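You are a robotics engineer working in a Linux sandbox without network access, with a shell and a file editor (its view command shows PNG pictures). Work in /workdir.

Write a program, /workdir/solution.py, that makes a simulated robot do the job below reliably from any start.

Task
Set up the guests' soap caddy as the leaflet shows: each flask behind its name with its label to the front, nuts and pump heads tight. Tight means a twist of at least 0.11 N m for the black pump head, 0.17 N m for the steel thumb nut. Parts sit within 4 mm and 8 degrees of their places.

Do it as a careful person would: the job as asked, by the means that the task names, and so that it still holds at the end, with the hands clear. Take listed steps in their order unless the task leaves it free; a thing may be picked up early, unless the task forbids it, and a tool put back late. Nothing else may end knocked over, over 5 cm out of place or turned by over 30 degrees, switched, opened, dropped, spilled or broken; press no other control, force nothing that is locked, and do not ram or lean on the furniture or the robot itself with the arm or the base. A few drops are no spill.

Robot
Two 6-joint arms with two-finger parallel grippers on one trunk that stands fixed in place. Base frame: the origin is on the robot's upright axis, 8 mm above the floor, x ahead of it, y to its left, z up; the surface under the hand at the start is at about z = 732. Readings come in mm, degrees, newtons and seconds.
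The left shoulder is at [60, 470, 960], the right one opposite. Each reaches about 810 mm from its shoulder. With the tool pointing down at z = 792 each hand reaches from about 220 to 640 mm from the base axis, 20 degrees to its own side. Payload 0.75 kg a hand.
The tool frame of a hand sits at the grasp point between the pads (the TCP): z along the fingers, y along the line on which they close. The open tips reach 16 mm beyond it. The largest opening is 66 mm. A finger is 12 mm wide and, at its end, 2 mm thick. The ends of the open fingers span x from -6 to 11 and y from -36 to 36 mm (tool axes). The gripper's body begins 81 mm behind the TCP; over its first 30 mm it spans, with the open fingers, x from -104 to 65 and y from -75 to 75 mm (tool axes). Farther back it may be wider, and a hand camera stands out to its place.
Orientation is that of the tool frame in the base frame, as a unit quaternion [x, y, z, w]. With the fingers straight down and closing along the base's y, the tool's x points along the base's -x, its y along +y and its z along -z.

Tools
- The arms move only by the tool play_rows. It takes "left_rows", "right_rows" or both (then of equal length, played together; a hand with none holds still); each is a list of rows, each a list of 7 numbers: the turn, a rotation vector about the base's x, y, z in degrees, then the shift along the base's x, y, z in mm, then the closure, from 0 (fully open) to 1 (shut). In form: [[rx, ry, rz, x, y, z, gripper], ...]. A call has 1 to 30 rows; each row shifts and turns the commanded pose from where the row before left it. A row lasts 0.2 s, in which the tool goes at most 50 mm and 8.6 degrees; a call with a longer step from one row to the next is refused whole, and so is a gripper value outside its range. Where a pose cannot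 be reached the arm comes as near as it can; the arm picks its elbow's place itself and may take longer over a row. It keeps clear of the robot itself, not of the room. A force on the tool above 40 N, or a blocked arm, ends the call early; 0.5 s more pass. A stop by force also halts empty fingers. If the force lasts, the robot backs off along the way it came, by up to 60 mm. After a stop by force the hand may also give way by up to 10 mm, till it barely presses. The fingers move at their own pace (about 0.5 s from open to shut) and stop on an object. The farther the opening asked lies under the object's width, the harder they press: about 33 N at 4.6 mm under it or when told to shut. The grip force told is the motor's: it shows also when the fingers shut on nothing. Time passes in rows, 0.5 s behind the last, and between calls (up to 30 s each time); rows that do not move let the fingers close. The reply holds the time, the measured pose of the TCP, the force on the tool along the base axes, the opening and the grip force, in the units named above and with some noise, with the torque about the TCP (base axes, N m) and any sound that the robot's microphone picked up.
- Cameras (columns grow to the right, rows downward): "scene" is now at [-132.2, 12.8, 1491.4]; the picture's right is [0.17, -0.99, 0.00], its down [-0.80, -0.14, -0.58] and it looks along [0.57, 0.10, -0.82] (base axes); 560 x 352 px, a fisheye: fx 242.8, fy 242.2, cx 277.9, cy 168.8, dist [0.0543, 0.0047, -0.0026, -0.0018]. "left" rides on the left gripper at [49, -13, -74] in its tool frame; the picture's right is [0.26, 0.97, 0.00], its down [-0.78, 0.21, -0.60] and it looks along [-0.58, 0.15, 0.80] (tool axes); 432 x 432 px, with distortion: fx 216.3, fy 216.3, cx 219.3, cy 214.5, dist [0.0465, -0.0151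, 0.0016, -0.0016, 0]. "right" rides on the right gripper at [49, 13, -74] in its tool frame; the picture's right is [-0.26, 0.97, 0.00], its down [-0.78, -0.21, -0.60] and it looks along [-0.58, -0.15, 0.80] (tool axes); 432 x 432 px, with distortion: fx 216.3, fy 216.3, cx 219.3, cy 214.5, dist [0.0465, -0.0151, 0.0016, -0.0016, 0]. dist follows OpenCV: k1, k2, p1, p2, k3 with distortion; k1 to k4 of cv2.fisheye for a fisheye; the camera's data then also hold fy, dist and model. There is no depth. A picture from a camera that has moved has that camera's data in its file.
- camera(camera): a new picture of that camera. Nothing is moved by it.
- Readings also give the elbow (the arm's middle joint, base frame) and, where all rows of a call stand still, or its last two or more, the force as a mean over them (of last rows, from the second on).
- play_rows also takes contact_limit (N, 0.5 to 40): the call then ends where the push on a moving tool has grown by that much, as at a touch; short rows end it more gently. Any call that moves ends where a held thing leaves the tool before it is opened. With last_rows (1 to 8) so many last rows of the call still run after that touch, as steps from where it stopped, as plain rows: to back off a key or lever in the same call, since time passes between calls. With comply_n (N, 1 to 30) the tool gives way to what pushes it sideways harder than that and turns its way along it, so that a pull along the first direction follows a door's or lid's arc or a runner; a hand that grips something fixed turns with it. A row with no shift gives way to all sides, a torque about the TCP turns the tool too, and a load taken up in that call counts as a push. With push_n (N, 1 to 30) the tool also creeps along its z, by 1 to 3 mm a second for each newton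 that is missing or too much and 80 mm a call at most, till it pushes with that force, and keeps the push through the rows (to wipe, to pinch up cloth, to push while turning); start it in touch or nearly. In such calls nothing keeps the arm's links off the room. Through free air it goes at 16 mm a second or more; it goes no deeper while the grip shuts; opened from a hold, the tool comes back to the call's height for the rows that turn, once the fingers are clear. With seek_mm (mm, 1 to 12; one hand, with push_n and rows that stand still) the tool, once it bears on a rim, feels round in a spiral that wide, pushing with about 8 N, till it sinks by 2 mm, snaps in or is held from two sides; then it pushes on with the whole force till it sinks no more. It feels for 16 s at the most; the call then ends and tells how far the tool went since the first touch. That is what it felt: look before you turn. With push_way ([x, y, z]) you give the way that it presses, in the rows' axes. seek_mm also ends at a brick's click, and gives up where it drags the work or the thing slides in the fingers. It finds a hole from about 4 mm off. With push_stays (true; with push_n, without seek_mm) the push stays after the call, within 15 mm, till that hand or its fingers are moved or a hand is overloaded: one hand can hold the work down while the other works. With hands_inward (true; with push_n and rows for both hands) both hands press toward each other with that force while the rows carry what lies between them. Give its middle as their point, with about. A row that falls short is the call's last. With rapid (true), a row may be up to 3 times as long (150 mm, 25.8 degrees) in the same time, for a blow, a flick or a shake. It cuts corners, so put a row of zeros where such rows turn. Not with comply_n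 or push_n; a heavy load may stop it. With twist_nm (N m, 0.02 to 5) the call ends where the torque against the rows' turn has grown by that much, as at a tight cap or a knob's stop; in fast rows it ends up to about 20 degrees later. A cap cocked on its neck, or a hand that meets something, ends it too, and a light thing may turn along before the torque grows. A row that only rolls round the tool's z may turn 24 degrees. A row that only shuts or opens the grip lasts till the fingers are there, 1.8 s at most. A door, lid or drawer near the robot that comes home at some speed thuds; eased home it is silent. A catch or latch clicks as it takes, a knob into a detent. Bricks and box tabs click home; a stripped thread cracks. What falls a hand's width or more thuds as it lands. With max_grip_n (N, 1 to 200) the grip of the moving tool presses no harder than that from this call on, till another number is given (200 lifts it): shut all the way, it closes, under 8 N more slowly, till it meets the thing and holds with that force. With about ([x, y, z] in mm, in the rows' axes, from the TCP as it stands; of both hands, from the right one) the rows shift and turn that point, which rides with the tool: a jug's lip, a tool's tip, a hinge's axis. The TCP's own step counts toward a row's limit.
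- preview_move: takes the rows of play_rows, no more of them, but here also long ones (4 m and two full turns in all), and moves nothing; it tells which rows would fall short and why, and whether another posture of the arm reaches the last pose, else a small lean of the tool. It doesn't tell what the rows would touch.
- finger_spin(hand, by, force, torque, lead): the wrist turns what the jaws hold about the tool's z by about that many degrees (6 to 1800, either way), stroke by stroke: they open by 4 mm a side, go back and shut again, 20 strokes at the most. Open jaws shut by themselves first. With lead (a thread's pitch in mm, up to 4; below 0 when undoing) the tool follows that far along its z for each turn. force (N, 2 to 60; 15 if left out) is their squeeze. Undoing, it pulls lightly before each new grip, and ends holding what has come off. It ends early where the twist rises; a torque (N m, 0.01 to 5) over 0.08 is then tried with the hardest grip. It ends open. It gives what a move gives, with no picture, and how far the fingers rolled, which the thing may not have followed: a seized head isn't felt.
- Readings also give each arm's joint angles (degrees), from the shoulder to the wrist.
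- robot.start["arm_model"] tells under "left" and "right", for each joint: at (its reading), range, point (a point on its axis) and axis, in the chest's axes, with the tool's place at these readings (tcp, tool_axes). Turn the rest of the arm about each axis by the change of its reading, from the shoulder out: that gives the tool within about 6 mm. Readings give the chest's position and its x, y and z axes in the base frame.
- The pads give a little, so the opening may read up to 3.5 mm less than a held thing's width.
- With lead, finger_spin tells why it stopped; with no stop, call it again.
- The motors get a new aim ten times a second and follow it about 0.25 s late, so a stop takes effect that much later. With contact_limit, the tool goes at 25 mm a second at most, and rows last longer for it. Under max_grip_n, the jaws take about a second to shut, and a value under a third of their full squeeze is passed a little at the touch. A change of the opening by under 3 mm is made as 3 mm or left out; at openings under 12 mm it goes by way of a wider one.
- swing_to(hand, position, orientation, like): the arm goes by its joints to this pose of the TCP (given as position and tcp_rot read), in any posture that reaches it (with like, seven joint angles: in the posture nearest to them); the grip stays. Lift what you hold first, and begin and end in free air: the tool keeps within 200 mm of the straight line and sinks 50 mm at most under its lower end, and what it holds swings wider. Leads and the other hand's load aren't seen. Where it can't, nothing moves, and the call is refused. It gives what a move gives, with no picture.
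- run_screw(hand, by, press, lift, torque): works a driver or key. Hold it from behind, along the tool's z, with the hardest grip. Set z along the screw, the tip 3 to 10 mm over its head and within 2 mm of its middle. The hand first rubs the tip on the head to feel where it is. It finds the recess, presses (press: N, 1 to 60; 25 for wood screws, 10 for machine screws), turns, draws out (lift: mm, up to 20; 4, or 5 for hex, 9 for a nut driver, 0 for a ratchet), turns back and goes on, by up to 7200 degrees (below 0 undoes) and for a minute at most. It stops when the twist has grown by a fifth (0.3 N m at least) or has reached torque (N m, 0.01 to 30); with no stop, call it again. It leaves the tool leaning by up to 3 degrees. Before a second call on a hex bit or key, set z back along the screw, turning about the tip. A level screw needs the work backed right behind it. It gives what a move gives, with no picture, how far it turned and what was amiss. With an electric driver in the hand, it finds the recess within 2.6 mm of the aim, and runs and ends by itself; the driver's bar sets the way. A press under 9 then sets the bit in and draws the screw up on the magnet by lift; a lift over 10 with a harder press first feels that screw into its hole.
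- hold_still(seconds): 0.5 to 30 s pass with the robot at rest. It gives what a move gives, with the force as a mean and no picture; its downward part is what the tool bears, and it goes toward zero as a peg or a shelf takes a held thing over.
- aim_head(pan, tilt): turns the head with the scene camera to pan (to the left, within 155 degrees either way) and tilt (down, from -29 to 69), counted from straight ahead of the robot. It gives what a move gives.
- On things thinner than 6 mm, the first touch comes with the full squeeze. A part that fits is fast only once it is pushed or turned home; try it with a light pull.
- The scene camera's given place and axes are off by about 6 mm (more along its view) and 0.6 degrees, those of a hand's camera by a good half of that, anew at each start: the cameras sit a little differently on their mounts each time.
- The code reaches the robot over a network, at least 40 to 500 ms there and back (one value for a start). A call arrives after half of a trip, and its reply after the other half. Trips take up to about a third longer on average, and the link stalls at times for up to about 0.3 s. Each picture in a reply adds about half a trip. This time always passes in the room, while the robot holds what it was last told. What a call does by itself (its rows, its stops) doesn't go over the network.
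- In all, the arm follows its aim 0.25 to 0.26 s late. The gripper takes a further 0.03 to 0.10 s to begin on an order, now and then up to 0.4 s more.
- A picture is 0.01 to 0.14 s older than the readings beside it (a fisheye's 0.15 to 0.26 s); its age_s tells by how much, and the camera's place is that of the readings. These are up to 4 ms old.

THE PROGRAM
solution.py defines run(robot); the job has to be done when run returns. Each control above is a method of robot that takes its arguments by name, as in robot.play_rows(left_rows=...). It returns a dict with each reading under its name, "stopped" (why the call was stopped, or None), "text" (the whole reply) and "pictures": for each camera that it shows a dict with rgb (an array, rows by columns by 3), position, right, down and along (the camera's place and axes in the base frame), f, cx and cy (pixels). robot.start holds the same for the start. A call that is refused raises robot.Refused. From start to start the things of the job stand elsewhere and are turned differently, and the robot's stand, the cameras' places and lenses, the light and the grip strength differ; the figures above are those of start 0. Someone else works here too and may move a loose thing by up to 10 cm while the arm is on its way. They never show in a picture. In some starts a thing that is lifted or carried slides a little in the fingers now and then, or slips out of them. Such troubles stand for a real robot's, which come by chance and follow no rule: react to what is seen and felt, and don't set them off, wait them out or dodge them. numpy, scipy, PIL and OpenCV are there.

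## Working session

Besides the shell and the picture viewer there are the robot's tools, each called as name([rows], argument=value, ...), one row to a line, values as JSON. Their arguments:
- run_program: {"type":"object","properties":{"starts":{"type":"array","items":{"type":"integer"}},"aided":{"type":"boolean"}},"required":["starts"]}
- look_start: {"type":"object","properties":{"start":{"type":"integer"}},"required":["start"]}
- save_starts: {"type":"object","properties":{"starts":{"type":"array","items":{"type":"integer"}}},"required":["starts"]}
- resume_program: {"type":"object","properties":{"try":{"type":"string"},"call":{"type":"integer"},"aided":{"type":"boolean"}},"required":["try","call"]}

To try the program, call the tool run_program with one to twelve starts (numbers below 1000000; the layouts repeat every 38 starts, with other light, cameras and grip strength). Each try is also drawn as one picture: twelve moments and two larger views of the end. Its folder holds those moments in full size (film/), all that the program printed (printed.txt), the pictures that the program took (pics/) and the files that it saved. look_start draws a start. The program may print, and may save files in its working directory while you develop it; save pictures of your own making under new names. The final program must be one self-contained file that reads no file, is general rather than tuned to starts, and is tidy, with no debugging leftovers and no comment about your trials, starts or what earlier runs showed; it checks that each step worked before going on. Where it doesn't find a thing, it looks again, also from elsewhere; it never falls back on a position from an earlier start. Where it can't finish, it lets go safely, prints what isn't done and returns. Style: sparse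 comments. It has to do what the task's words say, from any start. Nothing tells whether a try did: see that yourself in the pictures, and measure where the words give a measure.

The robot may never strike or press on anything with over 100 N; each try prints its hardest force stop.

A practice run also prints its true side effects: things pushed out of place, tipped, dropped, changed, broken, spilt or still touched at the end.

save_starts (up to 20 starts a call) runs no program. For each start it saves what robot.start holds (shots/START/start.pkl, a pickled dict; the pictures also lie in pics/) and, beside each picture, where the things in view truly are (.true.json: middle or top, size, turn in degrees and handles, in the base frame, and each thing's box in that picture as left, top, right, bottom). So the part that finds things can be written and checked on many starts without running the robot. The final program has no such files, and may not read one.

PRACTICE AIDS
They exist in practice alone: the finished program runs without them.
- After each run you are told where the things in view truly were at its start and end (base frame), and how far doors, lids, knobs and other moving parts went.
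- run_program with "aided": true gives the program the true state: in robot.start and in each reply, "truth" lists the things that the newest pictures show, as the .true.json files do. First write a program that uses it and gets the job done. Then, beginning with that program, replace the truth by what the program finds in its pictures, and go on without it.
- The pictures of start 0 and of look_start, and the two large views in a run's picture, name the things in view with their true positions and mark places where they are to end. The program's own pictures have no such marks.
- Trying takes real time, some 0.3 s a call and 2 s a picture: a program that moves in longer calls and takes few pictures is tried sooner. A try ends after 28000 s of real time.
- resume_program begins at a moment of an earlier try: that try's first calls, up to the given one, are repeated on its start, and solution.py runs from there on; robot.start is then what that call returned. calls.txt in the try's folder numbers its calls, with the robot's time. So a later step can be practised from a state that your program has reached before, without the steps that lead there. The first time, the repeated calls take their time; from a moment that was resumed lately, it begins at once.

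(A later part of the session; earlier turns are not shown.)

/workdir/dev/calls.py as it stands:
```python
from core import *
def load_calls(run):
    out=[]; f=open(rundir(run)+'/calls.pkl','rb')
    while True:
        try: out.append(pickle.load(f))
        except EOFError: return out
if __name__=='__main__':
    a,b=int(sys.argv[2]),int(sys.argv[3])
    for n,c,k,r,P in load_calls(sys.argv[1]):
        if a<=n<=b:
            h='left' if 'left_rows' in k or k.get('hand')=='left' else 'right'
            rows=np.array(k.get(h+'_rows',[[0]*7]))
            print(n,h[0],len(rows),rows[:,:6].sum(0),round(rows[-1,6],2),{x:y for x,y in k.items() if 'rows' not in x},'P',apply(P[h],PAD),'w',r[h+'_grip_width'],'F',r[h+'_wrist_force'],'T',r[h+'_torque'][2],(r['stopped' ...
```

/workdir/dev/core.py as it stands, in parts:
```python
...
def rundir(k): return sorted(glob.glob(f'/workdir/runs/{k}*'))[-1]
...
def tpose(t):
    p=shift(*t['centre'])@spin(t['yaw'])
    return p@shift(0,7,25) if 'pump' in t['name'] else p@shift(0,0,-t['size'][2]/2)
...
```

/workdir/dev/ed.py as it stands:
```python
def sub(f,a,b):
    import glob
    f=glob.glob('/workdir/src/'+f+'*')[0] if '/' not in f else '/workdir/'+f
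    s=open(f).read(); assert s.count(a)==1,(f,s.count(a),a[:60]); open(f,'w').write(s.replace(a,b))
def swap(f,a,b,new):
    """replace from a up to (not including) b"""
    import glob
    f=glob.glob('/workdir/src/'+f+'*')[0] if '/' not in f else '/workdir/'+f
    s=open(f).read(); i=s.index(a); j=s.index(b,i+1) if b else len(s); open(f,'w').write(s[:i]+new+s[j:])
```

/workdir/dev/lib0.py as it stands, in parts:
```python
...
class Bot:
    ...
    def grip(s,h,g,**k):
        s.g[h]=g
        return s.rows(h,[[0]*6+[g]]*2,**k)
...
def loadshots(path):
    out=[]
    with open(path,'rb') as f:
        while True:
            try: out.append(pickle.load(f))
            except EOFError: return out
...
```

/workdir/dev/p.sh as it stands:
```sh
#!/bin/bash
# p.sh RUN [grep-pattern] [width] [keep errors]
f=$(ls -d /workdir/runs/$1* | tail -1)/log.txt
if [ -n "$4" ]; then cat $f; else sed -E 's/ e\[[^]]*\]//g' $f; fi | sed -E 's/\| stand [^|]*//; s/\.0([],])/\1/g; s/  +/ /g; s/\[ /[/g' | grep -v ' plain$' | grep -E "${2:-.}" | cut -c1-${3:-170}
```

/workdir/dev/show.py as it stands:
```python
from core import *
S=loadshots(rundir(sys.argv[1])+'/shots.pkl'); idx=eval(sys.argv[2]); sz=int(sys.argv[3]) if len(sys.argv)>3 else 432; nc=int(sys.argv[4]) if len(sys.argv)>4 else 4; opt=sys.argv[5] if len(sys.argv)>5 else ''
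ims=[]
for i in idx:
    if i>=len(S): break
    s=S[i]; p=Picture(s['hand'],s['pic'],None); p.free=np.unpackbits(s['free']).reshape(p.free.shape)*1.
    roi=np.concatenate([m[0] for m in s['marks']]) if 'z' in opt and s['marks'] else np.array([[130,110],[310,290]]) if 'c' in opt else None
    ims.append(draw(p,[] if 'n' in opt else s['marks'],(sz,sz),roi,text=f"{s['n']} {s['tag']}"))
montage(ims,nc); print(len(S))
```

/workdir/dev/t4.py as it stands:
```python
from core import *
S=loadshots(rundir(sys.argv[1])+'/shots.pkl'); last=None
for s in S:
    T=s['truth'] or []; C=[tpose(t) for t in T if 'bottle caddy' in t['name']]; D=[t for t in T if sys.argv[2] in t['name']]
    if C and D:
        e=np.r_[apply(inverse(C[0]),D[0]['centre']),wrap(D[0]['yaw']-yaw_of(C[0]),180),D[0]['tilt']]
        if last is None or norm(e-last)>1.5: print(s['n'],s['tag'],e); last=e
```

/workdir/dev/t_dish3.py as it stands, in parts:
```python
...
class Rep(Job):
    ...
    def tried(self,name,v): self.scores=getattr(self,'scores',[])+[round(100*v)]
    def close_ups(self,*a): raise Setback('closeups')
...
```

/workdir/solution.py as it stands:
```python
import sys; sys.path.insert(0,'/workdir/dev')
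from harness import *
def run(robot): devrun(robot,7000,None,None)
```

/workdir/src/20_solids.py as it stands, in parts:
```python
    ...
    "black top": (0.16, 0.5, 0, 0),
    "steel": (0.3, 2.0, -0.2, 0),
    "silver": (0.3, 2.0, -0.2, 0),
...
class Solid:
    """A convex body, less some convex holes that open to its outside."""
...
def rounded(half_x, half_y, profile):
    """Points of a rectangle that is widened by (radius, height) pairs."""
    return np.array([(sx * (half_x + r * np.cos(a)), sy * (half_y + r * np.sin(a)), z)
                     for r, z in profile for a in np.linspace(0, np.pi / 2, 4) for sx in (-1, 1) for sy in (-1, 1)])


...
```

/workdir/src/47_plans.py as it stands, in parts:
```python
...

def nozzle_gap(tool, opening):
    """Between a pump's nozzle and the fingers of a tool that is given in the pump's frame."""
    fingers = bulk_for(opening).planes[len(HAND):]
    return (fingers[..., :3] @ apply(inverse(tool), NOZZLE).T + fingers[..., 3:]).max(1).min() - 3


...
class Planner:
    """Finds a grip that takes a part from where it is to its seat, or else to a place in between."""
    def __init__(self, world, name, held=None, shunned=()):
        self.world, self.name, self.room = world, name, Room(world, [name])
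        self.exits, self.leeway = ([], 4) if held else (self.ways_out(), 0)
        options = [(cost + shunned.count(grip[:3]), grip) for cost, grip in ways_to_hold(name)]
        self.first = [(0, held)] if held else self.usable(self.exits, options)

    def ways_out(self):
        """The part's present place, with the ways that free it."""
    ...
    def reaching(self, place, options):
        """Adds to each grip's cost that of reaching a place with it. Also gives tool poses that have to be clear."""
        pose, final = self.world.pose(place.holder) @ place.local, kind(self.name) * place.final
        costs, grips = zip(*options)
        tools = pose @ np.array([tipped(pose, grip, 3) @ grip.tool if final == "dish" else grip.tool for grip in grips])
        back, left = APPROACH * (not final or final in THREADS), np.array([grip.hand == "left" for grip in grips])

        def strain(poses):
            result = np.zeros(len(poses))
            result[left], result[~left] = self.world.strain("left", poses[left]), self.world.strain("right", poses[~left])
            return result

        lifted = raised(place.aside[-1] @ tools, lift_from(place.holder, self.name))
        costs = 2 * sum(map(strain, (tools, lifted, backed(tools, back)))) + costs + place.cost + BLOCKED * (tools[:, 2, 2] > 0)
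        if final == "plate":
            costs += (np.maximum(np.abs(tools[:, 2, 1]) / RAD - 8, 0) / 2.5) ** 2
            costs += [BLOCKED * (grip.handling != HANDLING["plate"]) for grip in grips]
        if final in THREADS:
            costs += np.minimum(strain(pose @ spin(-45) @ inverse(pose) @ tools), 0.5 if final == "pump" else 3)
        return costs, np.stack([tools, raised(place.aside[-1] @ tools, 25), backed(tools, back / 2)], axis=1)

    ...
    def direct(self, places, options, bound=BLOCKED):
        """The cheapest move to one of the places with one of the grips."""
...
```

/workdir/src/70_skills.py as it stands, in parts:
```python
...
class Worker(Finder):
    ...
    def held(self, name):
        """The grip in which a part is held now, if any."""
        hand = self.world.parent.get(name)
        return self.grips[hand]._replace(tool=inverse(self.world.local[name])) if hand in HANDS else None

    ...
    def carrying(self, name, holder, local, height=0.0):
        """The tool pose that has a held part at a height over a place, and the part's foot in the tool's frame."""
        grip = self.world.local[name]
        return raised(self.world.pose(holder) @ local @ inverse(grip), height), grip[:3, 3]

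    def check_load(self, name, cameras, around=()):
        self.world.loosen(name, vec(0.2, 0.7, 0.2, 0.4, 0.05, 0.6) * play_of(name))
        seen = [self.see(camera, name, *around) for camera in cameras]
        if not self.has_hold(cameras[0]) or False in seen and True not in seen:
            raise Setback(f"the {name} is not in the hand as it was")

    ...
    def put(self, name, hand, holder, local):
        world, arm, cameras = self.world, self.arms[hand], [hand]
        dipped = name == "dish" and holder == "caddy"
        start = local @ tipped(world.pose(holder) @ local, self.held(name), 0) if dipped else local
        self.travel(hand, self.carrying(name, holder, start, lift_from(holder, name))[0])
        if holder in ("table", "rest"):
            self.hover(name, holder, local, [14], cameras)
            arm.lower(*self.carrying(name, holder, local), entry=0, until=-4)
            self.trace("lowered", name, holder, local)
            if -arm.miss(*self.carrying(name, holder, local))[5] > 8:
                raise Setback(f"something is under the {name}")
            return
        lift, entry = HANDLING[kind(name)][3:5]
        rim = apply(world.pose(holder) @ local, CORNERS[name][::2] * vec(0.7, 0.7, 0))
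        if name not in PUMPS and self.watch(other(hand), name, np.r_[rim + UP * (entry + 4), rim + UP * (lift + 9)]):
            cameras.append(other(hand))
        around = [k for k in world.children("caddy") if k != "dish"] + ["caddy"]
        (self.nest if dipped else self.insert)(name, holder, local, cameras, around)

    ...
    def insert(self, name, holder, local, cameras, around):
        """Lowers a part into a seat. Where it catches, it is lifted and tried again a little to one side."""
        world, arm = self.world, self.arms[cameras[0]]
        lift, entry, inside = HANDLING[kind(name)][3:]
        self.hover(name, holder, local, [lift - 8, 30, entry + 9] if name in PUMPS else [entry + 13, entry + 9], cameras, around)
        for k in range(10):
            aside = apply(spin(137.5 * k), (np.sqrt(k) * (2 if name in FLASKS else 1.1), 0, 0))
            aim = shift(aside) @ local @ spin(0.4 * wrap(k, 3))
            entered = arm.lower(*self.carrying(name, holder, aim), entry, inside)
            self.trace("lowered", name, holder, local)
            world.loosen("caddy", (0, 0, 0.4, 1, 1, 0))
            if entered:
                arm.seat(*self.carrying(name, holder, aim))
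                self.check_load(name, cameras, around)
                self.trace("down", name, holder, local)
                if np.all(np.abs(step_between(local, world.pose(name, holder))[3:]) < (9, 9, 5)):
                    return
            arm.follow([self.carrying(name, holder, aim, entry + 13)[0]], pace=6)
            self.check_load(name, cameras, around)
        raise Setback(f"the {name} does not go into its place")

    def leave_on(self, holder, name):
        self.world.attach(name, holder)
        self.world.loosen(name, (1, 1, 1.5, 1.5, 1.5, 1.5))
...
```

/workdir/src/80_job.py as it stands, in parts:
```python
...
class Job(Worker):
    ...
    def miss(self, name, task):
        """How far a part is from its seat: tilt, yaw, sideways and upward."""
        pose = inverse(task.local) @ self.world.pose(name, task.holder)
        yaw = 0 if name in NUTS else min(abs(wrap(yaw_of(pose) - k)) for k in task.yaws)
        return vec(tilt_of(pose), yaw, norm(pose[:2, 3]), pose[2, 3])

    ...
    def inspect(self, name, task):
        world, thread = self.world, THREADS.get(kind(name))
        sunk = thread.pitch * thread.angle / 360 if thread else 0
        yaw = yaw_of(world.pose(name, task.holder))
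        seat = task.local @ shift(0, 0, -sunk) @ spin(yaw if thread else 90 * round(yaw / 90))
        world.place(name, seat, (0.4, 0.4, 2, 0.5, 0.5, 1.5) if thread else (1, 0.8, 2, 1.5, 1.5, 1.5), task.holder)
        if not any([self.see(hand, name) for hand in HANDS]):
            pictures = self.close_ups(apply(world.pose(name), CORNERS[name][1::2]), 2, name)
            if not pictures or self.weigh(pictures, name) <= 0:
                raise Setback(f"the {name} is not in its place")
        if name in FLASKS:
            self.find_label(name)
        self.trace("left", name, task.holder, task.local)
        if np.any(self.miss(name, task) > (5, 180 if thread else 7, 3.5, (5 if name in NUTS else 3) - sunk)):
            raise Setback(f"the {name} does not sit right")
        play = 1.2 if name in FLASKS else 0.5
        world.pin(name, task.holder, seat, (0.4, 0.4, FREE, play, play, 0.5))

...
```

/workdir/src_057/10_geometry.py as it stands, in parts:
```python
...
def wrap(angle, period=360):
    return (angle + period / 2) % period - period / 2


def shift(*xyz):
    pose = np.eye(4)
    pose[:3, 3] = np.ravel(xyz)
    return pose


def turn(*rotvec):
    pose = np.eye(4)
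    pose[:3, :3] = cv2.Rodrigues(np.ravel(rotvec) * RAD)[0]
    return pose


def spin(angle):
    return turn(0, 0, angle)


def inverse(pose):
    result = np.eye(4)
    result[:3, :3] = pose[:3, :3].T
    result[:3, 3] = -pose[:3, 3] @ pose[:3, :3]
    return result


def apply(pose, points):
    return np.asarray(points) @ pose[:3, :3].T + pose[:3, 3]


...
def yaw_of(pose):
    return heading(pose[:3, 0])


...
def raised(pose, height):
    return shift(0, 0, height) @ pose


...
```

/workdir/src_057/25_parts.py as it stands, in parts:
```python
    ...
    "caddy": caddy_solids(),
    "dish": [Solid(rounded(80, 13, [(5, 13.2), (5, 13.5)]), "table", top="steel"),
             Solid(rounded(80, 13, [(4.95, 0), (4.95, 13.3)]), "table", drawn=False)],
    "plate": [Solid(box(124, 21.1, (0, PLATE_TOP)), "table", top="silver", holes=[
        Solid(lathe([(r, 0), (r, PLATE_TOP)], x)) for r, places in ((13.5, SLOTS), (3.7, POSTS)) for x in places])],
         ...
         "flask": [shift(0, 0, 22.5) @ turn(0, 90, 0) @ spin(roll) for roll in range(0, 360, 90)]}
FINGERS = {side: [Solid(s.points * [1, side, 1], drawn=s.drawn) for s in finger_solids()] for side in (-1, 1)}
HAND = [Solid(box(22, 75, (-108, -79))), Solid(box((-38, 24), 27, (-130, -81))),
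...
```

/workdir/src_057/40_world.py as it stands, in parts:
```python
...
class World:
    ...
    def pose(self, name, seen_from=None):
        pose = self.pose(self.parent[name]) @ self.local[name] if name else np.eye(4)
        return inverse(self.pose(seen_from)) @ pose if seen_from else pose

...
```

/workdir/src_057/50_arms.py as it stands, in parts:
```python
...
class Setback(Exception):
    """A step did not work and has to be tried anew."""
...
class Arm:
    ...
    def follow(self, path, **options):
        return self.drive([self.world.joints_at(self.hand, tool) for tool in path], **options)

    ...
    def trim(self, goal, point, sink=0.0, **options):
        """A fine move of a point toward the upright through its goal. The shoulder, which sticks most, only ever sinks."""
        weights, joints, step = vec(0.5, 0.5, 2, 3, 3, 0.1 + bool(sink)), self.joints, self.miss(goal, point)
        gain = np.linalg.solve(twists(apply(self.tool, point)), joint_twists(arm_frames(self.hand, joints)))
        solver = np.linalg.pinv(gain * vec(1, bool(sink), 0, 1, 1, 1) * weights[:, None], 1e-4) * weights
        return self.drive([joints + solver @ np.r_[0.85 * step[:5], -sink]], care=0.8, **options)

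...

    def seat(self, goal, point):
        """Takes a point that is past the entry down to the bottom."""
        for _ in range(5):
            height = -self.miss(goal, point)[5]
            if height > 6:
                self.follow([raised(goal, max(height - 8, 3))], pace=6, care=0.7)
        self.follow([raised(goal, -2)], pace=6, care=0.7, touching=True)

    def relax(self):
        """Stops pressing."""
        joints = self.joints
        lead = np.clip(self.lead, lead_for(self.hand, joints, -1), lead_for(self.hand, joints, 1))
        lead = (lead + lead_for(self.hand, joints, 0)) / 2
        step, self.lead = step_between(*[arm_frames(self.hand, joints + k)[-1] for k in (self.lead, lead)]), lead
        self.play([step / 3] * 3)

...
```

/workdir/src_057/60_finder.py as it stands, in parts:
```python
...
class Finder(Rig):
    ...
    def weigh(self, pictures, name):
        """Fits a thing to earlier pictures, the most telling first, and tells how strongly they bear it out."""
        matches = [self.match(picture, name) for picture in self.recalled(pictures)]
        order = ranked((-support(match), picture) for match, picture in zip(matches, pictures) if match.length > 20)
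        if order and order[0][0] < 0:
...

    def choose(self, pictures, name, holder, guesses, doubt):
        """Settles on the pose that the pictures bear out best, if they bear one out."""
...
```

```bash
cd /workdir/dev; cat > e1.py <<'E'
from ed import *
sub('20','"steel": (0.3, 2.0, -0.2, 0),','"steel": (0.51, 2.0, -0.2, 0),')
sub('25','''    "dish": [Solid(rounded(80, 13, [(5, 13.2), (5, 13.5)]), "table", top="steel"),
             Solid(rounded(80, 13, [(4.95, 0), (4.95, 13.3)]), "table", drawn=False)],
''','''    "dish": [Solid(rounded(80, 13, [(3, 0), (5, 2), (5, 13.5)]), "table", top="steel")],
''')
sub('25','''FINGERS = {side''','''# How the dish lies over its seat when a side or an end has stayed on the rim.
ON_RIM = ([shift(0, y, 2.75) @ turn(9 * np.sign(y), 0, 0) for y in (-8, -4, 4, 8)]
          + [shift(x, 0, 2.75) @ turn(0, -1.9 * np.sign(x), 0) for x in (-14, -7, 7, 14)])
FINGERS = {side''')
sub('80','''        if not any([self.see(hand, name) for hand in HANDS]):
            pictures = self.close_ups(apply(world.pose(name), CORNERS[name][1::2]), 2, name)
            if not pictures or self.weigh(pictures, name) <= 0:
                raise Setback(f"the {name} is not in its place")
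''','''        top = apply(world.pose(name), CORNERS[name][1::2])
        if name == "dish":
            guesses = [seat] + [seat @ astray for astray in ON_RIM]
            seen = self.choose(self.close_ups(top, 3, name), name, task.holder, guesses, (0.4, 0.4, 0.6, 1.2, 1.2, 0.4))
        else:
            seen = any([self.see(hand, name) for hand in HANDS]) or self.weigh(self.close_ups(top, 2, name), name) > 0
        if not seen:
            raise Setback(f"the {name} is not in its place")
''')
E
python3 e1.py; ./p.sh 062_start404 . 200 e | sed -n '/CHECKPOINT 258/,$p' | grep -v 'step\|choose' | sed -E 's/\| (teal|pink|orange)[^|]*//g' | head -64; python3 t4.py 062_start404 lock | head -24
```

```text
** CHECKPOINT 258 t 472.5 cpu 74 done teal flask
== [258] plate right lean 0 w42 to caddy cost 3.5 [0. 25.2 131. ] 0 True
#74 [262] right whole 0.62/372/3.3 | caddy 0.57/232/2.4 e[-0. -4.1 -0.4 -0.2] | plate 0.81/984/2.7 e[-179.7 -5.9 2.5 -0.4]
#75 [264] right whole 0.62/340/2.0 | caddy 0.55/226/1.7 e[-0. -4.2 -0.6 -0.2] | plate 0.81/1025/0.5 e[-179.7 -5.9 3. -0.3]
#76 [266] right whole 0.52/332/0.8 | caddy 0.43/230/0.6 e[-0. -4.1 -0.5 -0.2] | plate 0.81/1121/0.6 e[-179.6 -6.1 3.1 -0.4]
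#77 [270] right whole 0.56/94/0.9 | caddy 0.54/92/1.6 e[1.3 -10.5 4.7 -0.2] | plate 0.81/1119/0.5 e[-179.6 -5.1 2.5 -1.2]
!! [271] play_rows stopped in row 5 (right hand): the held thing left the tool; the commanded pose is now the measured one []
Setback at the lock plate: stopped in row 5 (right hand): the held thing left the tool; the commanded pose is now the measured one
** CHECKPOINT 271 t 501.2 cpu 76 recover
** CHECKPOINT 299 t 555.5 cpu 88 recovered
== [299] plate right lean 0 w42 to caddy cost 3.8 [0. 25.2 131. ] 0 True
#89 [302] right whole 0.63/403/2.3 | caddy 0.58/273/1.9 e[-0.2 -2.5 -1.4 1. ] | plate 0.79/1007/1.5 e[179.7 -4.6 2.3 0.7]
#90 [304] right whole 0.63/412/1.7 | caddy 0.59/278/0.9 e[-0.2 -2.6 -1.5 1. ] | plate 0.80/1010/0.5 e[179.7 -4.7 2.4 0.8]
#91 [307] right whole 0.52/378/1.6 | caddy 0.39/260/0.9 e[-0.3 -2.6 -1.5 1.1] | plate 0.80/1151/0.7 e[179.6 -4.6 2.5 0.8]
#92 [311] right whole 0.33/102/0.6 | caddy 0.32/92/0.5 e[-0.3 -2.6 -1.5 1.1] | plate 0.82/1096/1.2 e[179.9 -4. 1.7 0.1]
#93 [316] right whole 0.65/1024/4.2 | caddy 0.62/355/2.6 e[-0.3 -2.9 -1.4 1. ] | plate 0.78/1171/1.3 e[-179.5 -2.3 -1. 2.2]
#94 [317] left whole 0.63/1203/3.8 | caddy 0.73/338/3.4 e[-0.1 -3.4 -1. 0.8] | plate 0.72/530/6.4 e[-179.2 -2.4 -0.6 0.3]
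#95 [321] right whole 0.63/1081/1.9 | caddy 0.61/360/1.2 e[-0.1 -3.4 -1. 0.9] | plate 0.78/1188/1.3 e[179.9 -2.2 -0.7 1.7]
#96 [322] left whole 0.62/1150/0.6 | caddy 0.69/323/1.5 e[-0.1 -3.5 -0.9 0.9] | plate 0.73/552/4.0 e[180. -2. -0.7 0.9]
#97 [324] right whole 0.60/1145/1.6 | caddy 0.60/361/1.0 e[-0.1 -3.5 -0.9 0.8] | plate 0.76/943/1.4 e[-179.4 -2.2 -1.1 0.9]
#98 [325] left whole 0.66/1178/0.5 | caddy 0.75/324/1.3 e[-0.1 -3.5 -0.9 0.8] | plate 0.73/560/4.2 e[-179.4 -2.1 -1.1 0.1]
 [334] lowered plate [-0.2 -1.2 -0.1 0.3 -0.6 9.4] [-1.9, -2.6, 1.2] 41.6
#99 [341] right whole 0.47/1390/2.0 | caddy 0.40/398/1.3 e[-0.8 -3.8 -0. 0.8] | plate 0.71/787/3.8 e[-179.3 -2.1 -0.8 -0.3]
#100 [342] left whole 0.63/924/2.0 | caddy 0.69/273/2.0 e[-0.4 -3.7 -0.5 0.8] | plate 0.74/543/2.1 e[-178.8 -1.8 -1.2 -0.4]
 [342] down plate [4. -3.4 0.4 -1. 0.5 6.8] [-2.3, -0.3, 22] 40.7
#101 [344] right whole 0.30/840/2.6 | caddy 0.45/195/2.0 e[-0.4 -3.7 -0.6 0.8] | plate 0.66/923/1.9 e[-179. -2. -0.8 -1.4]
#102 [345] left whole 0.67/976/1.6 | caddy 0.73/284/1.1 e[-0.2 -3.9 0.2 0.8] | plate 0.69/561/3.5 e[-179. -2.1 -0.9 -0.8]
 [349] lowered plate [-1.5 -8. 0.3 -0.3 1.1 10.6] [3, 3.9, 2.8] 39.9
!! [355] play_rows stopped in row 1 (right hand): the force on the tool passed its limit at 47 N (the readings are from after the stop); the commanded pose is now the measured one []
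#103 [356] right whole 0.45/1165/3.2 | caddy 0.45/279/0.7 e[0.2 -1.6 2.5 0.8] | plate 0.75/769/2.0 e[-179.1 -3. -0.6 -0.2]
#104 [357] left whole 0.60/1089/5.1 | caddy 0.73/290/4.3 e[-0.4 -3. 1.1 0.7] | plate 0.67/519/2.9 e[-179.5 -4.3 -2.1 -0.2]
 [357] down plate [-2. -4.3 -0.2 1.4 -0.4 10.1] [-2.6, -3.2, 8.1] 39.9
#105 [359] right whole 0.28/883/2.2 | caddy 0.36/296/0.9 e[-0.4 -3. 1.1 0.7] | plate 0.63/1064/2.9 e[178.2 -4.9 -2.7 0.3]
#106 [360] left whole 0.56/1080/0.7 | caddy 0.69/320/1.6 e[-0.4 -3.1 0.8 0.7] | plate 0.73/459/2.3 e[-178.1 -4.5 -2.4 0.6]
 [373] lowered plate [-3.4 -17.7 -0.8 0.1 -1. 15.3] [-4.9, -5, 10] 39.1
#107 [375] right whole 0.50/466/2.4 | caddy 0.69/175/2.4 e[-0.4 -4. 0.3 0.7] | plate 0.70/1109/3.1 e[-178.9 -2.8 -0.2 1.3]
#108 [376] left whole 0.61/1151/1.6 | caddy 0.71/351/1.2 e[-0. -3.8 0.3 0.7] | plate 0.73/534/4.6 e[-178.7 -1.6 0.1 0.2]
 [384] lowered plate [0.8 4.4 0.1 0.5 1.2 17.9] [-3.9, -4.4, 9.8] 39.1
#109 [386] right whole 0.52/1051/2.7 | caddy 0.55/416/0.9 e[-0.7 -4.6 1.1 0.7] | plate 0.69/1072/3.1 e[-179.1 -2.3 -0.7 -0.2]
#110 [387] left whole 0.60/1101/2.4 | caddy 0.70/351/2.2 e[-0.2 -3.9 0.4 0.8] | plate 0.71/548/2.7 e[-178.8 -1.1 -0.9 -0.7]
 [396] lowered plate [-0.3 -1.8 0.6 -3.1 -0.6 17.8] [-3.5, -5.7, 5.3] 39.1
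#111 [398] right whole 0.58/706/1.2 | caddy 0.56/294/1.3 e[-0.4 -3.5 0.8 0.8] | plate 0.71/1104/1.4 e[-179.8 -2.1 -0.5 0.1]
#112 [399] left whole 0.63/1196/1.3 | caddy 0.68/361/0.8 e[-0. -3.8 0.4 0.8] | plate 0.74/528/1.5 e[-179.5 -2.3 -0.7 0. ]
 [407] lowered plate [-0.6 -1.4 -0.4 0.7 -1.5 20.2] [-1.3, -2.2, 7.3] 38.4
#113 [409] right whole 0.48/886/2.3 | caddy 0.56/342/1.6 e[-0.2 -4.1 -0.5 0.8] | plate 0.66/1087/3.2 e[-179.2 -1.8 0.2 -1.4]
#114 [410] left whole 0.66/1138/2.3 | caddy 0.70/340/2.4 e[0.1 -3.7 0.1 0.8] | plate 0.70/520/5.5 e[-179.3 -1.7 0.5 -0.5]
 [419] lowered plate [-0.1 -0.2 -0.1 -1.2 2.3 19.3] [-4, -3.2, 7.7] 38.4
#115 [421] right whole 0.51/971/1.1 | caddy 0.53/366/1.4 e[-0. -4.3 0.8 0.8] | plate 0.71/1071/2.1 e[-179.7 -2.1 -0.4 -0.1]
#116 [422] left whole 0.64/1214/1.1 | caddy 0.65/372/0.5 e[0. -4. 0.4 0.8] | plate 0.74/502/1.4 e[-179.7 -1.7 -0.6 -0.3]
 [431] lowered plate [-0.3 -1. 0.2 -2.5 -2.4 20.8] [-2.9, -2.5, 5.1] 38.4
#117 [433] right whole 0.55/792/1.6 | caddy 0.54/351/1.8 e[-0.3 -4. 1.3 0.8] | plate 0.70/1304/2.5 e[-179.4 -1.9 -0.2 -0.3]
#118 [434] left whole 0.64/1141/1.3 | caddy 0.68/346/0.9 e[-0. -4. 0.7 0.8] | plate 0.74/528/1.2 e[-179.3 -1.8 -0.6 -0.5]
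 [442] lowered plate [-0. -0.3 -0.3 2. 1.3 19.7] [-2.5, -2.3, 7.7] 38.4
#119 [444] right whole 0.53/1229/1.0 | caddy 0.55/408/2.1 e[0.1 -4.8 0.7 0.8] | plate 0.70/1277/3.9 e[-179.6 -1.7 -0.5 0.1]
#120 [445] left whole 0.62/1150/1.2 | caddy 0.67/344/1.2 e[0.1 -4.2 0.8 0.8] | plate 0.72/530/2.1 e[-179.6 -1.1 -0.2 -0.2]
 [455] lowered plate [0.4 2.4 0.1 -4.1 1. 19.8] [-4.8, -4, 7.6] 38.4
#121 [457] right whole 0.58/1059/0.9 | caddy 0.54/416/1.7 e[0.1 -4.1 1. 0.8] | plate 0.73/1277/1.2 e[-179.1 -2.2 -0.3 -0. ]
#122 [458] left whole 0.62/1191/0.7 | caddy 0.71/334/0.6 e[0. -4. 0.9 0.8] | plate 0.73/528/1.4 e[-179.1 -2. -0.4 -0.3]
Setback at the lock plate: the plate does not go into its place
** CHECKPOINT 458 t 801.3 cpu 99 recover
** CHECKPOINT 465 t 811.9 cpu 101 recovered
== [465] plate right lean 0 w42 to caddy cost 14.0 [0. 25.2 131. ] 0 True
#125 [470] right whole 0.60/1005/2.2 | caddy 0.54/380/1.3 e[0. -4.2 1.1 0.8] | plate 0.73/1307/1.1 e[-179.6 -1.3 -0.7 -0.1]
#126 [471] left whole 0.63/1211/1.8 | caddy 0.70/370/1.7 e[0. -4.3 1.1 0.8] | plate 0.74/506/2.5 e[-179.5 -1.3 -0.5 -0.4]
0 [10] scene  [ -23.1 -185.7   17.    35.     0. ]
77 [270] right plate [ -20.3 -186.2   45.    35.     0. ]
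78 [277] scene  [ -25.1 -181.    17.    35.     0. ]
92 [311] right plate [ -25.4 -182.4   45.    35.     0. ]
93 [316] right plate [ -1.3  26.9 175.   -1.    1. ]
95 [321] right plate [  1.   23.6 169.    0.    0. ]
97 [324] right plate [  1.8  24.1 167.   -1.    0. ]
99 [341] right plate [ -0.4  23.9 142.   -1.    6. ]
101 [344] right plate [ -0.4  20.2 151.   -3.    8. ]
103 [356] right plate [ -1.8  24.1 145.   -1.    5. ]
105 [359] right plate [ -5.4  24.1 170.   -1.   16. ]
107 [375] right plate [ -2.3  21.3 166.   -1.    7. ]
109 [386] right plate [  5.4  24.2 164.   -1.    3. ]
111 [398] right plate [ -2.9  22.2 170.    0.    1. ]
113 [409] right plate [  4.9  21.4 168.   -1.    3. ]
115 [421] right plate [  2.4  26.9 166.    0.    2. ]
117 [433] right plate [ -1.2  19.7 170.    0.    2. ]
119 [444] right plate [  6.   23.3 167.   -1.    2. ]
121 [457] right plate [ -1.8  24.1 166.   -1.    1. ]
123 [462] right  [ -1.8  24.1 195.   -1.    1. ]
125 [470] right plate [ -1.5  21.9 178.    0.    1. ]
127 [473] right plate [ -0.7  22.5 169.    0.    0. ]
129 [476] right plate [  0.7  22.2 165.   -1.    0. ]
131 [486] right plate [  2.7  21.1 160.   -1.    1. ]
```

```bash
cd /workdir/dev; python3 show.py 062_start404 "[97,98,99,100,104,106,116,118]" 400 4 zn; cat > t5.py <<'E'
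from core import *
S=loadshots(rundir(sys.argv[1])+'/shots.pkl')
for i in eval(sys.argv[2]):
    s=S[i]; T=s['truth'] or []; C=[tpose(t) for t in T if 'bottle caddy' in t['name']]; P=s['poses']
    print(i,*[f"{t['name'][:2]}{apply(inverse(C[0]),t['centre'])}{wrap(t['yaw']-yaw_of(C[0]),180):.0f}/{t['tilt']:.0f}" for t in T if 'flask' in t['name']],'necks',*[apply(inverse(P['caddy'])@P[k],(0,0,142))[:2] for k in FLASKS],'pad',apply(inverse(P['plate'])@P[sys.argv[3]],PAD))
E
python3 t5.py 062_start404 "[98,100,102,104,106,108,116,122]" right | sed -E 's/  +/ /g'; ./p.sh 062_start404 . 200 | sed -n '/^#98/,/^#99/p' | grep step | tr '\n' ' '; python3 calls.py 062_start404 333 341
```

```text
161
98 te[-62. 25.7 81. ]0/0 pi[-0.7 26.1 81. ]0/0 or[61.2 25.6 81. ]-1/0 necks [-62.8 25.9] [-1.7 26.8] [61.1 27.2] pad [-0.7 0.1 3.5]
100 te[-62. 25.7 81. ]0/0 pi[-0.1 25.2 81. ]0/0 or[61.7 24.7 81. ]-1/0 necks [-62.8 26.1] [-1.7 26.8] [61.1 27.2] pad [-0.5 0.5 -1.9]
102 te[-62.8 25.2 81. ]0/0 pi[-1.2 23.3 82. ]0/1 or[60.3 25. 81. ]0/0 necks [-62.9 26.2] [-1.7 26.9] [61.2 27.2] pad [ 0.9 0.8 -2.8]
104 te[-62.8 25.2 81. ]0/0 pi[-2.1 26.3 82. ]-1/1 or[60.3 25. 81. ]0/0 necks [-62.9 26.2] [-1.8 26.9] [61.2 27.2] pad [ 0.6 1.4 -4.3]
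106 te[-62.8 25.2 81. ]0/0 pi[ -2.9 25.8 103. ]-1/2 or[60.3 25. 81. ]0/0 necks [-62.9 26.2] [-1.8 26.9] [61.2 27.2] pad [-1. 1.7 -5.9]
108 te[-62.8 25.2 81. ]0/0 pi[-1. 24.7 81. ]0/0 or[60.3 25. 81. ]0/0 necks [-62.9 26.2] [-1.7 26.9] [61.2 27.2] pad [ 0.3 2.1 -6. ]
116 te[-62.8 25.2 81. ]0/0 pi[-1. 24.7 81. ]0/0 or[60.3 25. 81. ]0/0 necks [-62.9 26.3] [-1.5 27. ] [61.3 27.4] pad [ 0. 2.8 -7.1]
122 te[-62.8 25.2 81. ]0/0 pi[-1. 24.7 81. ]0/0 or[61.2 25.6 81. ]0/0 necks [-62.9 26.4] [-1.4 27. ] [61.4 27.4] pad [ 0.4 3.1 -7.2]
 step [0.1 -0.2 0.4 -30. ]  step [-0.2 0.7 0.3 -24.5]  step [-0.2 0.8 0.6 -22.6]  step [0. -0.9 -0.6 -22.4]  step [0.2 -0.2 0.2 -19.8]  step [0.1 0.7 0.1 -16.2]  step [0.1 0.4 -0.8 -14.4]  step [0.1 0.6 -0.4 -12.3]  step [0.1 0.6 -0.1 -9.4] 333 r 3 [-0.2  0.2  0.1  0.4 -0.7 -2.7] 1.0 {} P [ 400.3 -140.1  880.7] w 41.6 F [-0.8, -0.4, 0.6] T 0.0 
334 r 3 [-0.3 -0.1  0.1 -0.7  1.  -2.7] 1.0 {} P [ 400.3 -140.3  877.7] w 41.6 F [-1.9, -2.6, 1.2] T -0.02 
335 r 5 [ 2.1 -1.8 -0.1  2.1 -0.6  7.4] 1.0 {} P [ 401.2 -139.9  875.4] w 41.6 F [3.4, 5.3, 5.0] T -0.02 
336 r 4 [ -1.3   1.6  -0.3  -1.8  -1.6 -19.1] 1.0 {} P [ 401.5 -139.6  875.2] w 41.6 F [-2.6, -1.5, 14.3] T 0.02 
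337 r 4 [-0.5  0.5 -0.2 -0.7 -1.  -6. ] 1.0 {} P [ 401.7 -139.3  875.2] w 41.6 F [-0.6, 1.2, 17.1] T 0.09 
338 r 3 [-0.6  0.6 -0.4 -1.4 -1.9 -4. ] 1.0 {} P [ 401.7 -139.3  874.7] w 41.4 F [-1.9, -0.5, 16.5] T 0.13 
339 r 3 [-0.4  0.4 -0.3 -0.7 -1.1 -3.4] 1.0 {} P [ 401.4 -139.8  872. ] w 41.4 F [0.6, 1.7, 16.7] T 0.19 
340 r 3 [-0.2 -0.1  0.1  0.7 -0.1 -5.6] 1.0 {} P [ 401.7 -139.8  869.9] w 40.7 F [-2.3, -0.3, 22.0] T 0.17 
```

View /workdir/pics/m.png

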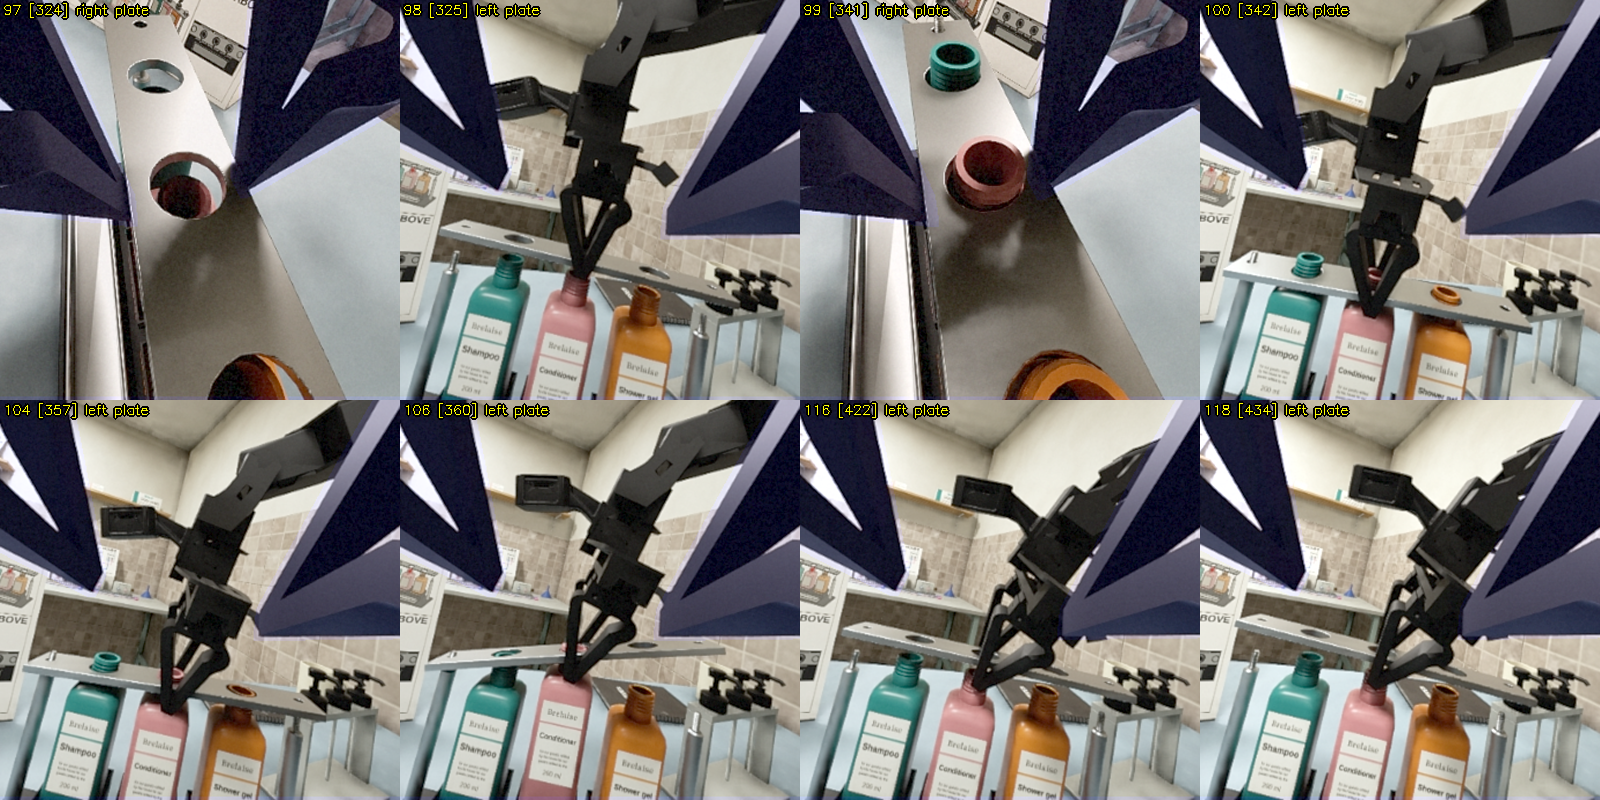

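```bash
cd /workdir/dev; cat > e1.py <<'E'
from ed import *
swap('50','    def seat(self, goal, point):','    def relax(','''    def seat(self, goal, point):
        """Takes a point that is past the entry down to the bottom, and wiggles it where it sticks."""
        for k in range(14):
            height = -self.miss(goal, point)[5]
            if height < 5:
                self.follow([raised(goal, -2)], pace=6, care=0.7, touching=True)
                return
            if self.pressure > TOUCH:
                self.trim(shift(apply(spin(137.5 * k), (3, 0, 0))) @ goal, point, touching=True)
            else:
                self.follow([raised(goal, max(height - 8, 2))], pace=6, care=0.7)
            self.rig.tried("step", np.r_[self.miss(goal, point), self.pressure])
        self.relax()

''')
sub('47','''def nozzle_gap(tool, opening):''','''def overhang(grip):
    """How far the fingertips reach below the upright part."""
    return max(-apply(grip.tool, box((-2, 9), (0,), (16,)))[:, 2].min(), 0)


def nozzle_gap(tool, opening):''')
sub('47','''        self.exits, self.leeway = ([], 4) if held else (self.ways_out(), 0)
''','''        self.exits, self.leeway = ([], 4 + overhang(held) * (name not in PUMPS)) if held else (self.ways_out(), 0)
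''')
sub('47','''            costs += [BLOCKED * (grip.handling != HANDLING["plate"]) for grip in grips]''',
'''            costs += [BLOCKED * (grip.handling != HANDLING["plate"] or overhang(grip) > 10) for grip in grips]''')
sub('70','''            if -arm.miss(*self.carrying(name, holder, local))[5] > 8:
                raise Setback(f"something is under the {name}")
            return
''','''            height = -arm.miss(*self.carrying(name, holder, local))[5]
            if height > 8 + overhang(self.held(name)) * (name not in PUMPS):
                raise Setback(f"something is under the {name}")
            world.local[name] = inverse(arm.tool) @ raised(world.pose(name), -height)
            return
''')
sub('70','''            arm.follow([self.carrying(name, holder, aim, entry + 13)[0]], pace=6)
            self.check_load(name, cameras, around)
''','''            arm.follow([self.carrying(name, holder, aim, entry + 13)[0]], pace=6)
            self.check_load(name, cameras, around)
            planner = Planner(world, name, self.held(name))
            if not planner.direct([Move(0, None, holder, local, True)], planner.first).grip:
                raise Setback(f"the {name} has slid too far in the fingers")
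''')
E
python3 e1.py; ./p.sh 062_start407 . 200 e | sed -n '/CHECKPOINT 32 /,/^== .*dish/p' | grep -v '^#' | head; ./p.sh 062_start407 'choose dish' 200 e;  ./p.sh 062_start410 . 200 | sed -n '/CHECKPOINT 872/,/done pump/p' | grep -v 'step\|choose\|^#' | head -40; ./p.sh 062_start413 . 200 e | sed -n '/CHECKPOINT 218/,/done lock/p' | grep -v 'step\|choose [^p]' | sed -E 's/\| (teal|pink|orange|caddy)[^|]*//g' | head -30
```

```text
** CHECKPOINT 32 t 59.4 cpu 60 recovered
Setback at the drip dish: no grip takes the dish to its place
** CHECKPOINT 32 t 59.4 cpu 62 recover
** CHECKPOINT 57 t 132.7 cpu 66 recovered
== [57] dish left lean 52 w1.5 to table cost 9.2 [330. -200. 0.] 135 False
 choose dish table [0.39, 0.39] True [409.3 393.4 744.5] e[0.9 -0.7 5.4 -3.5]
** CHECKPOINT 872 t 1588.9 cpu 106 done pump head on the teal flask
== [872] second pump right lean 30 w31.5 to pink flask cost 0.6 [0. 0. 134.] 3 True
 [898] lowered second pump [-0.3 -0.4 0.2 0.2 -0.9 1.3] [-4.8, -4, 2.2] 30.7
 [900] down second pump [0.8 0.3 -0.1 -0.9 1. 1.1] [-2.4, -0.1, 8.3] 30.7
 [901] stroke second pump r30 w30.7 45/45 sum 45 Tz 0.14 g33 y[24] F [-9. -11. 0.] pad [-0.4 -0.6 13.2]
 [916] stroke second pump r30 w31.2 105/105 sum 149 Tz 0.06 g33 y[134] F [-12. -11. 3.] pad [0.6 -0.4 15.1]
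 [927] stroke second pump r20 w31.2 90/90 sum 240 Tz 0.07 g33 y[-138] F [-8. -10. 0.] pad [-0.1 -0.9 15.8]
 [938] stroke second pump l52 w20.5 60/60 sum 300 Tz 0.16 g33 y[-78] F [-16. 12. 1.] pad [1.6 -2. 49.1]
 [950] stroke second pump r20 w31.2 90/90 sum 390 Tz 0.10 g34 y[11] F [-9. -10. 0.] pad [0.1 0.7 13.9]
 [961] stroke second pump r52 w31.2 52/52 sum 442 Tz 0.16 g33 y[63] F [6. 3. -1.] pad [-0.7 -0.2 14.6]
 [970] stroke second pump r20 w31.2 97/98 sum 539 Tz 0.12 g33 y[160] F [-8. -11. -2.] pad [1.6 -1.8 12.9]
 [982] stroke second pump r20 w30.9 75/75 sum 614 Tz 0.10 g33 y[-126] F [-9. -10. 0.] pad [-0. -0.4 11.8]
Setback at the pump head on the pink flask: the right hand cannot reach so far
** CHECKPOINT 987 t 1803.2 cpu 112 recover
** CHECKPOINT 1015 t 1849.5 cpu 114 recovered
 [1026] stroke second pump l52 w20.2 60/60 sum 674 Tz 0.14 g33 y[-66] F [-11. 9. 1.] pad [2.2 0.4 48.5]
 [1041] stroke second pump r20 w30.7 34/46 sum 708 STOP Tz 0.02 g33 y[-31] F [-7. -5. -0.] pad [-2.7 -1.3 15.3]
 [1052] stroke second pump r20 w31.0 FIRM 4/14 sum 712 STOP Tz 0.04 g33 y[-28] F [-6. -6. -3.] pad [-0.2 -0. 14.8]
 [1062] stroke second pump r20 w31.0 FIRM 2/14 sum 714 STOP Tz 0.02 g33 y[-26] F [-8. -6. -5.] pad [-0.4 -1.9 15.8]
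 [1066] left second pump [-0. -0. 17.1 0.1 -0. -5. ]
** CHECKPOINT 1066 t 1936.6 cpu 116 done pump head on the pink flask
** CHECKPOINT 218 t 348.8 cpu 70 done teal flask
== [218] plate right lean 30 w37 to table cost 14.6 [530. -200. 0.] -90 False
#65 [223] right plate 0.70/873/1.8 e[-179.1 0.4 3.5 -2.3]
#66 [226] right plate 0.68/879/0.4 e[-179.1 0.6 3.3 -2.3]
#67 [228] right plate 0.69/838/0.9 e[-179.1 0.7 3.1 -2.3]
#68 [233] right plate 0.81/671/0.3 e[-179.3 1. 3.4 -2.7]
!! [234] play_rows stopped in row 15 (right hand): the held thing left the tool; the commanded pose is now the measured one []
Setback at the lock plate: stopped in row 15 (right hand): the held thing left the tool; the commanded pose is now the measured one
** CHECKPOINT 234 t 385.5 cpu 75 recover
 choose plate caddy [-0.09] False
 choose plate table [0.26, 0.26] True [268.5 32.3 749.5] e[-180. -2.5 4.3 3.5]
** CHECKPOINT 263 t 434.8 cpu 87 recovered
== [263] plate left lean 0 w37 to table cost 10.5 [330. 320. 0.] 90 False
#80 [267] left whole 0.43/792/3.1 | plate 0.38/873/1.9 e[-179.9 -2.6 2.8 3.4]
#81 [269] left whole 0.43/774/2.7 | plate 0.38/868/0.9 e[-180. -2.6 2.6 3.4]
Setback at the lock plate: the plate is not where it was
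** CHECKPOINT 269 t 460.0 cpu 90 recover
** CHECKPOINT 296 t 506.5 cpu 93 recovered
== [296] plate right lean 0 w37 to table cost 10.5 [530. -120. 0.] 90 False
#93 [300] right whole 0.46/907/3.0 | plate 0.37/1083/2.7 e[180. -3.7 4.8 3.2]
Setback at the lock plate: the plate is not where it was
** CHECKPOINT 300 t 521.4 cpu 96 recover
** CHECKPOINT 327 t 572.1 cpu 99 recovered
== [327] plate left lean 0 w37 to table cost 11.5 [330. 320. 0.] 90 False
#105 [331] left whole 0.45/930/2.3 | plate 0.37/867/1.0 e[-179.8 -2.9 4.2 2.9]
Setback at the lock plate: the plate is not where it was
** CHECKPOINT 331 t 587.9 cpu 102 recover
** CHECKPOINT 358 t 633.8 cpu 105 recovered
== [358] plate right lean 0 w37 to table cost 11.5 [530. -120. 0.] 90 False
#117 [362] right whole 0.46/1104/3.1 | plate 0.35/992/1.5 e[-179.9 -2.6 4. 2.9]
```

```bash
cd /workdir; ls; wc -l src/*.py; ls runs | tail -20; cat dev/mkdev.sh; cat dev/build.py
```

```text
dev
pics
runs
shots
solution.py
src
src_052
src_054
src_057
src_old1
src_old2
src_old3
src_old4
src_old5
start0
   143 src/10_geometry.py
   103 src/20_solids.py
   103 src/25_parts.py
   191 src/30_pictures.py
   148 src/40_world.py
   112 src/45_room.py
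   271 src/47_plans.py
   113 src/48_search.py
   321 src/50_arms.py
   161 src/60_finder.py
   276 src/70_skills.py
   198 src/80_job.py
  2140 total
057_start395
057_start397
057_start412
057_start413
057_start415
057_start417
058_start400
058_start401
062_start402
062_start403
062_start404
062_start405
062_start406
062_start407
062_start408
062_start409
062_start410
062_start411
062_start413
062_start414
#!/bin/bash
# mkdev.sh [resume-tuple]
cat > /workdir/solution.py <<EOT
import sys; sys.path.insert(0,'/workdir/dev')
from harness import *
def run(robot): devrun(robot,${2:-7000},${1:-None},${3:-None})
EOT
import glob,re,sys
parts=[open(f).read().strip('\n') for f in sorted(glob.glob('/workdir/src/*.py'))]
text='\n\n\n'.join(parts)+'\n'
text=re.sub(r'(?m)^ *self\.(rig\.)?(trace|planned|stroked|tried|finished)\(.*\n','',text)
out=sys.argv[1] if len(sys.argv)>1 else '/workdir/solution.py'
compile(text,out,'exec'); open(out,'w').write(text); print(out,len(text.splitlines()),'lines; longest',max(map(len,text.splitlines())))
```

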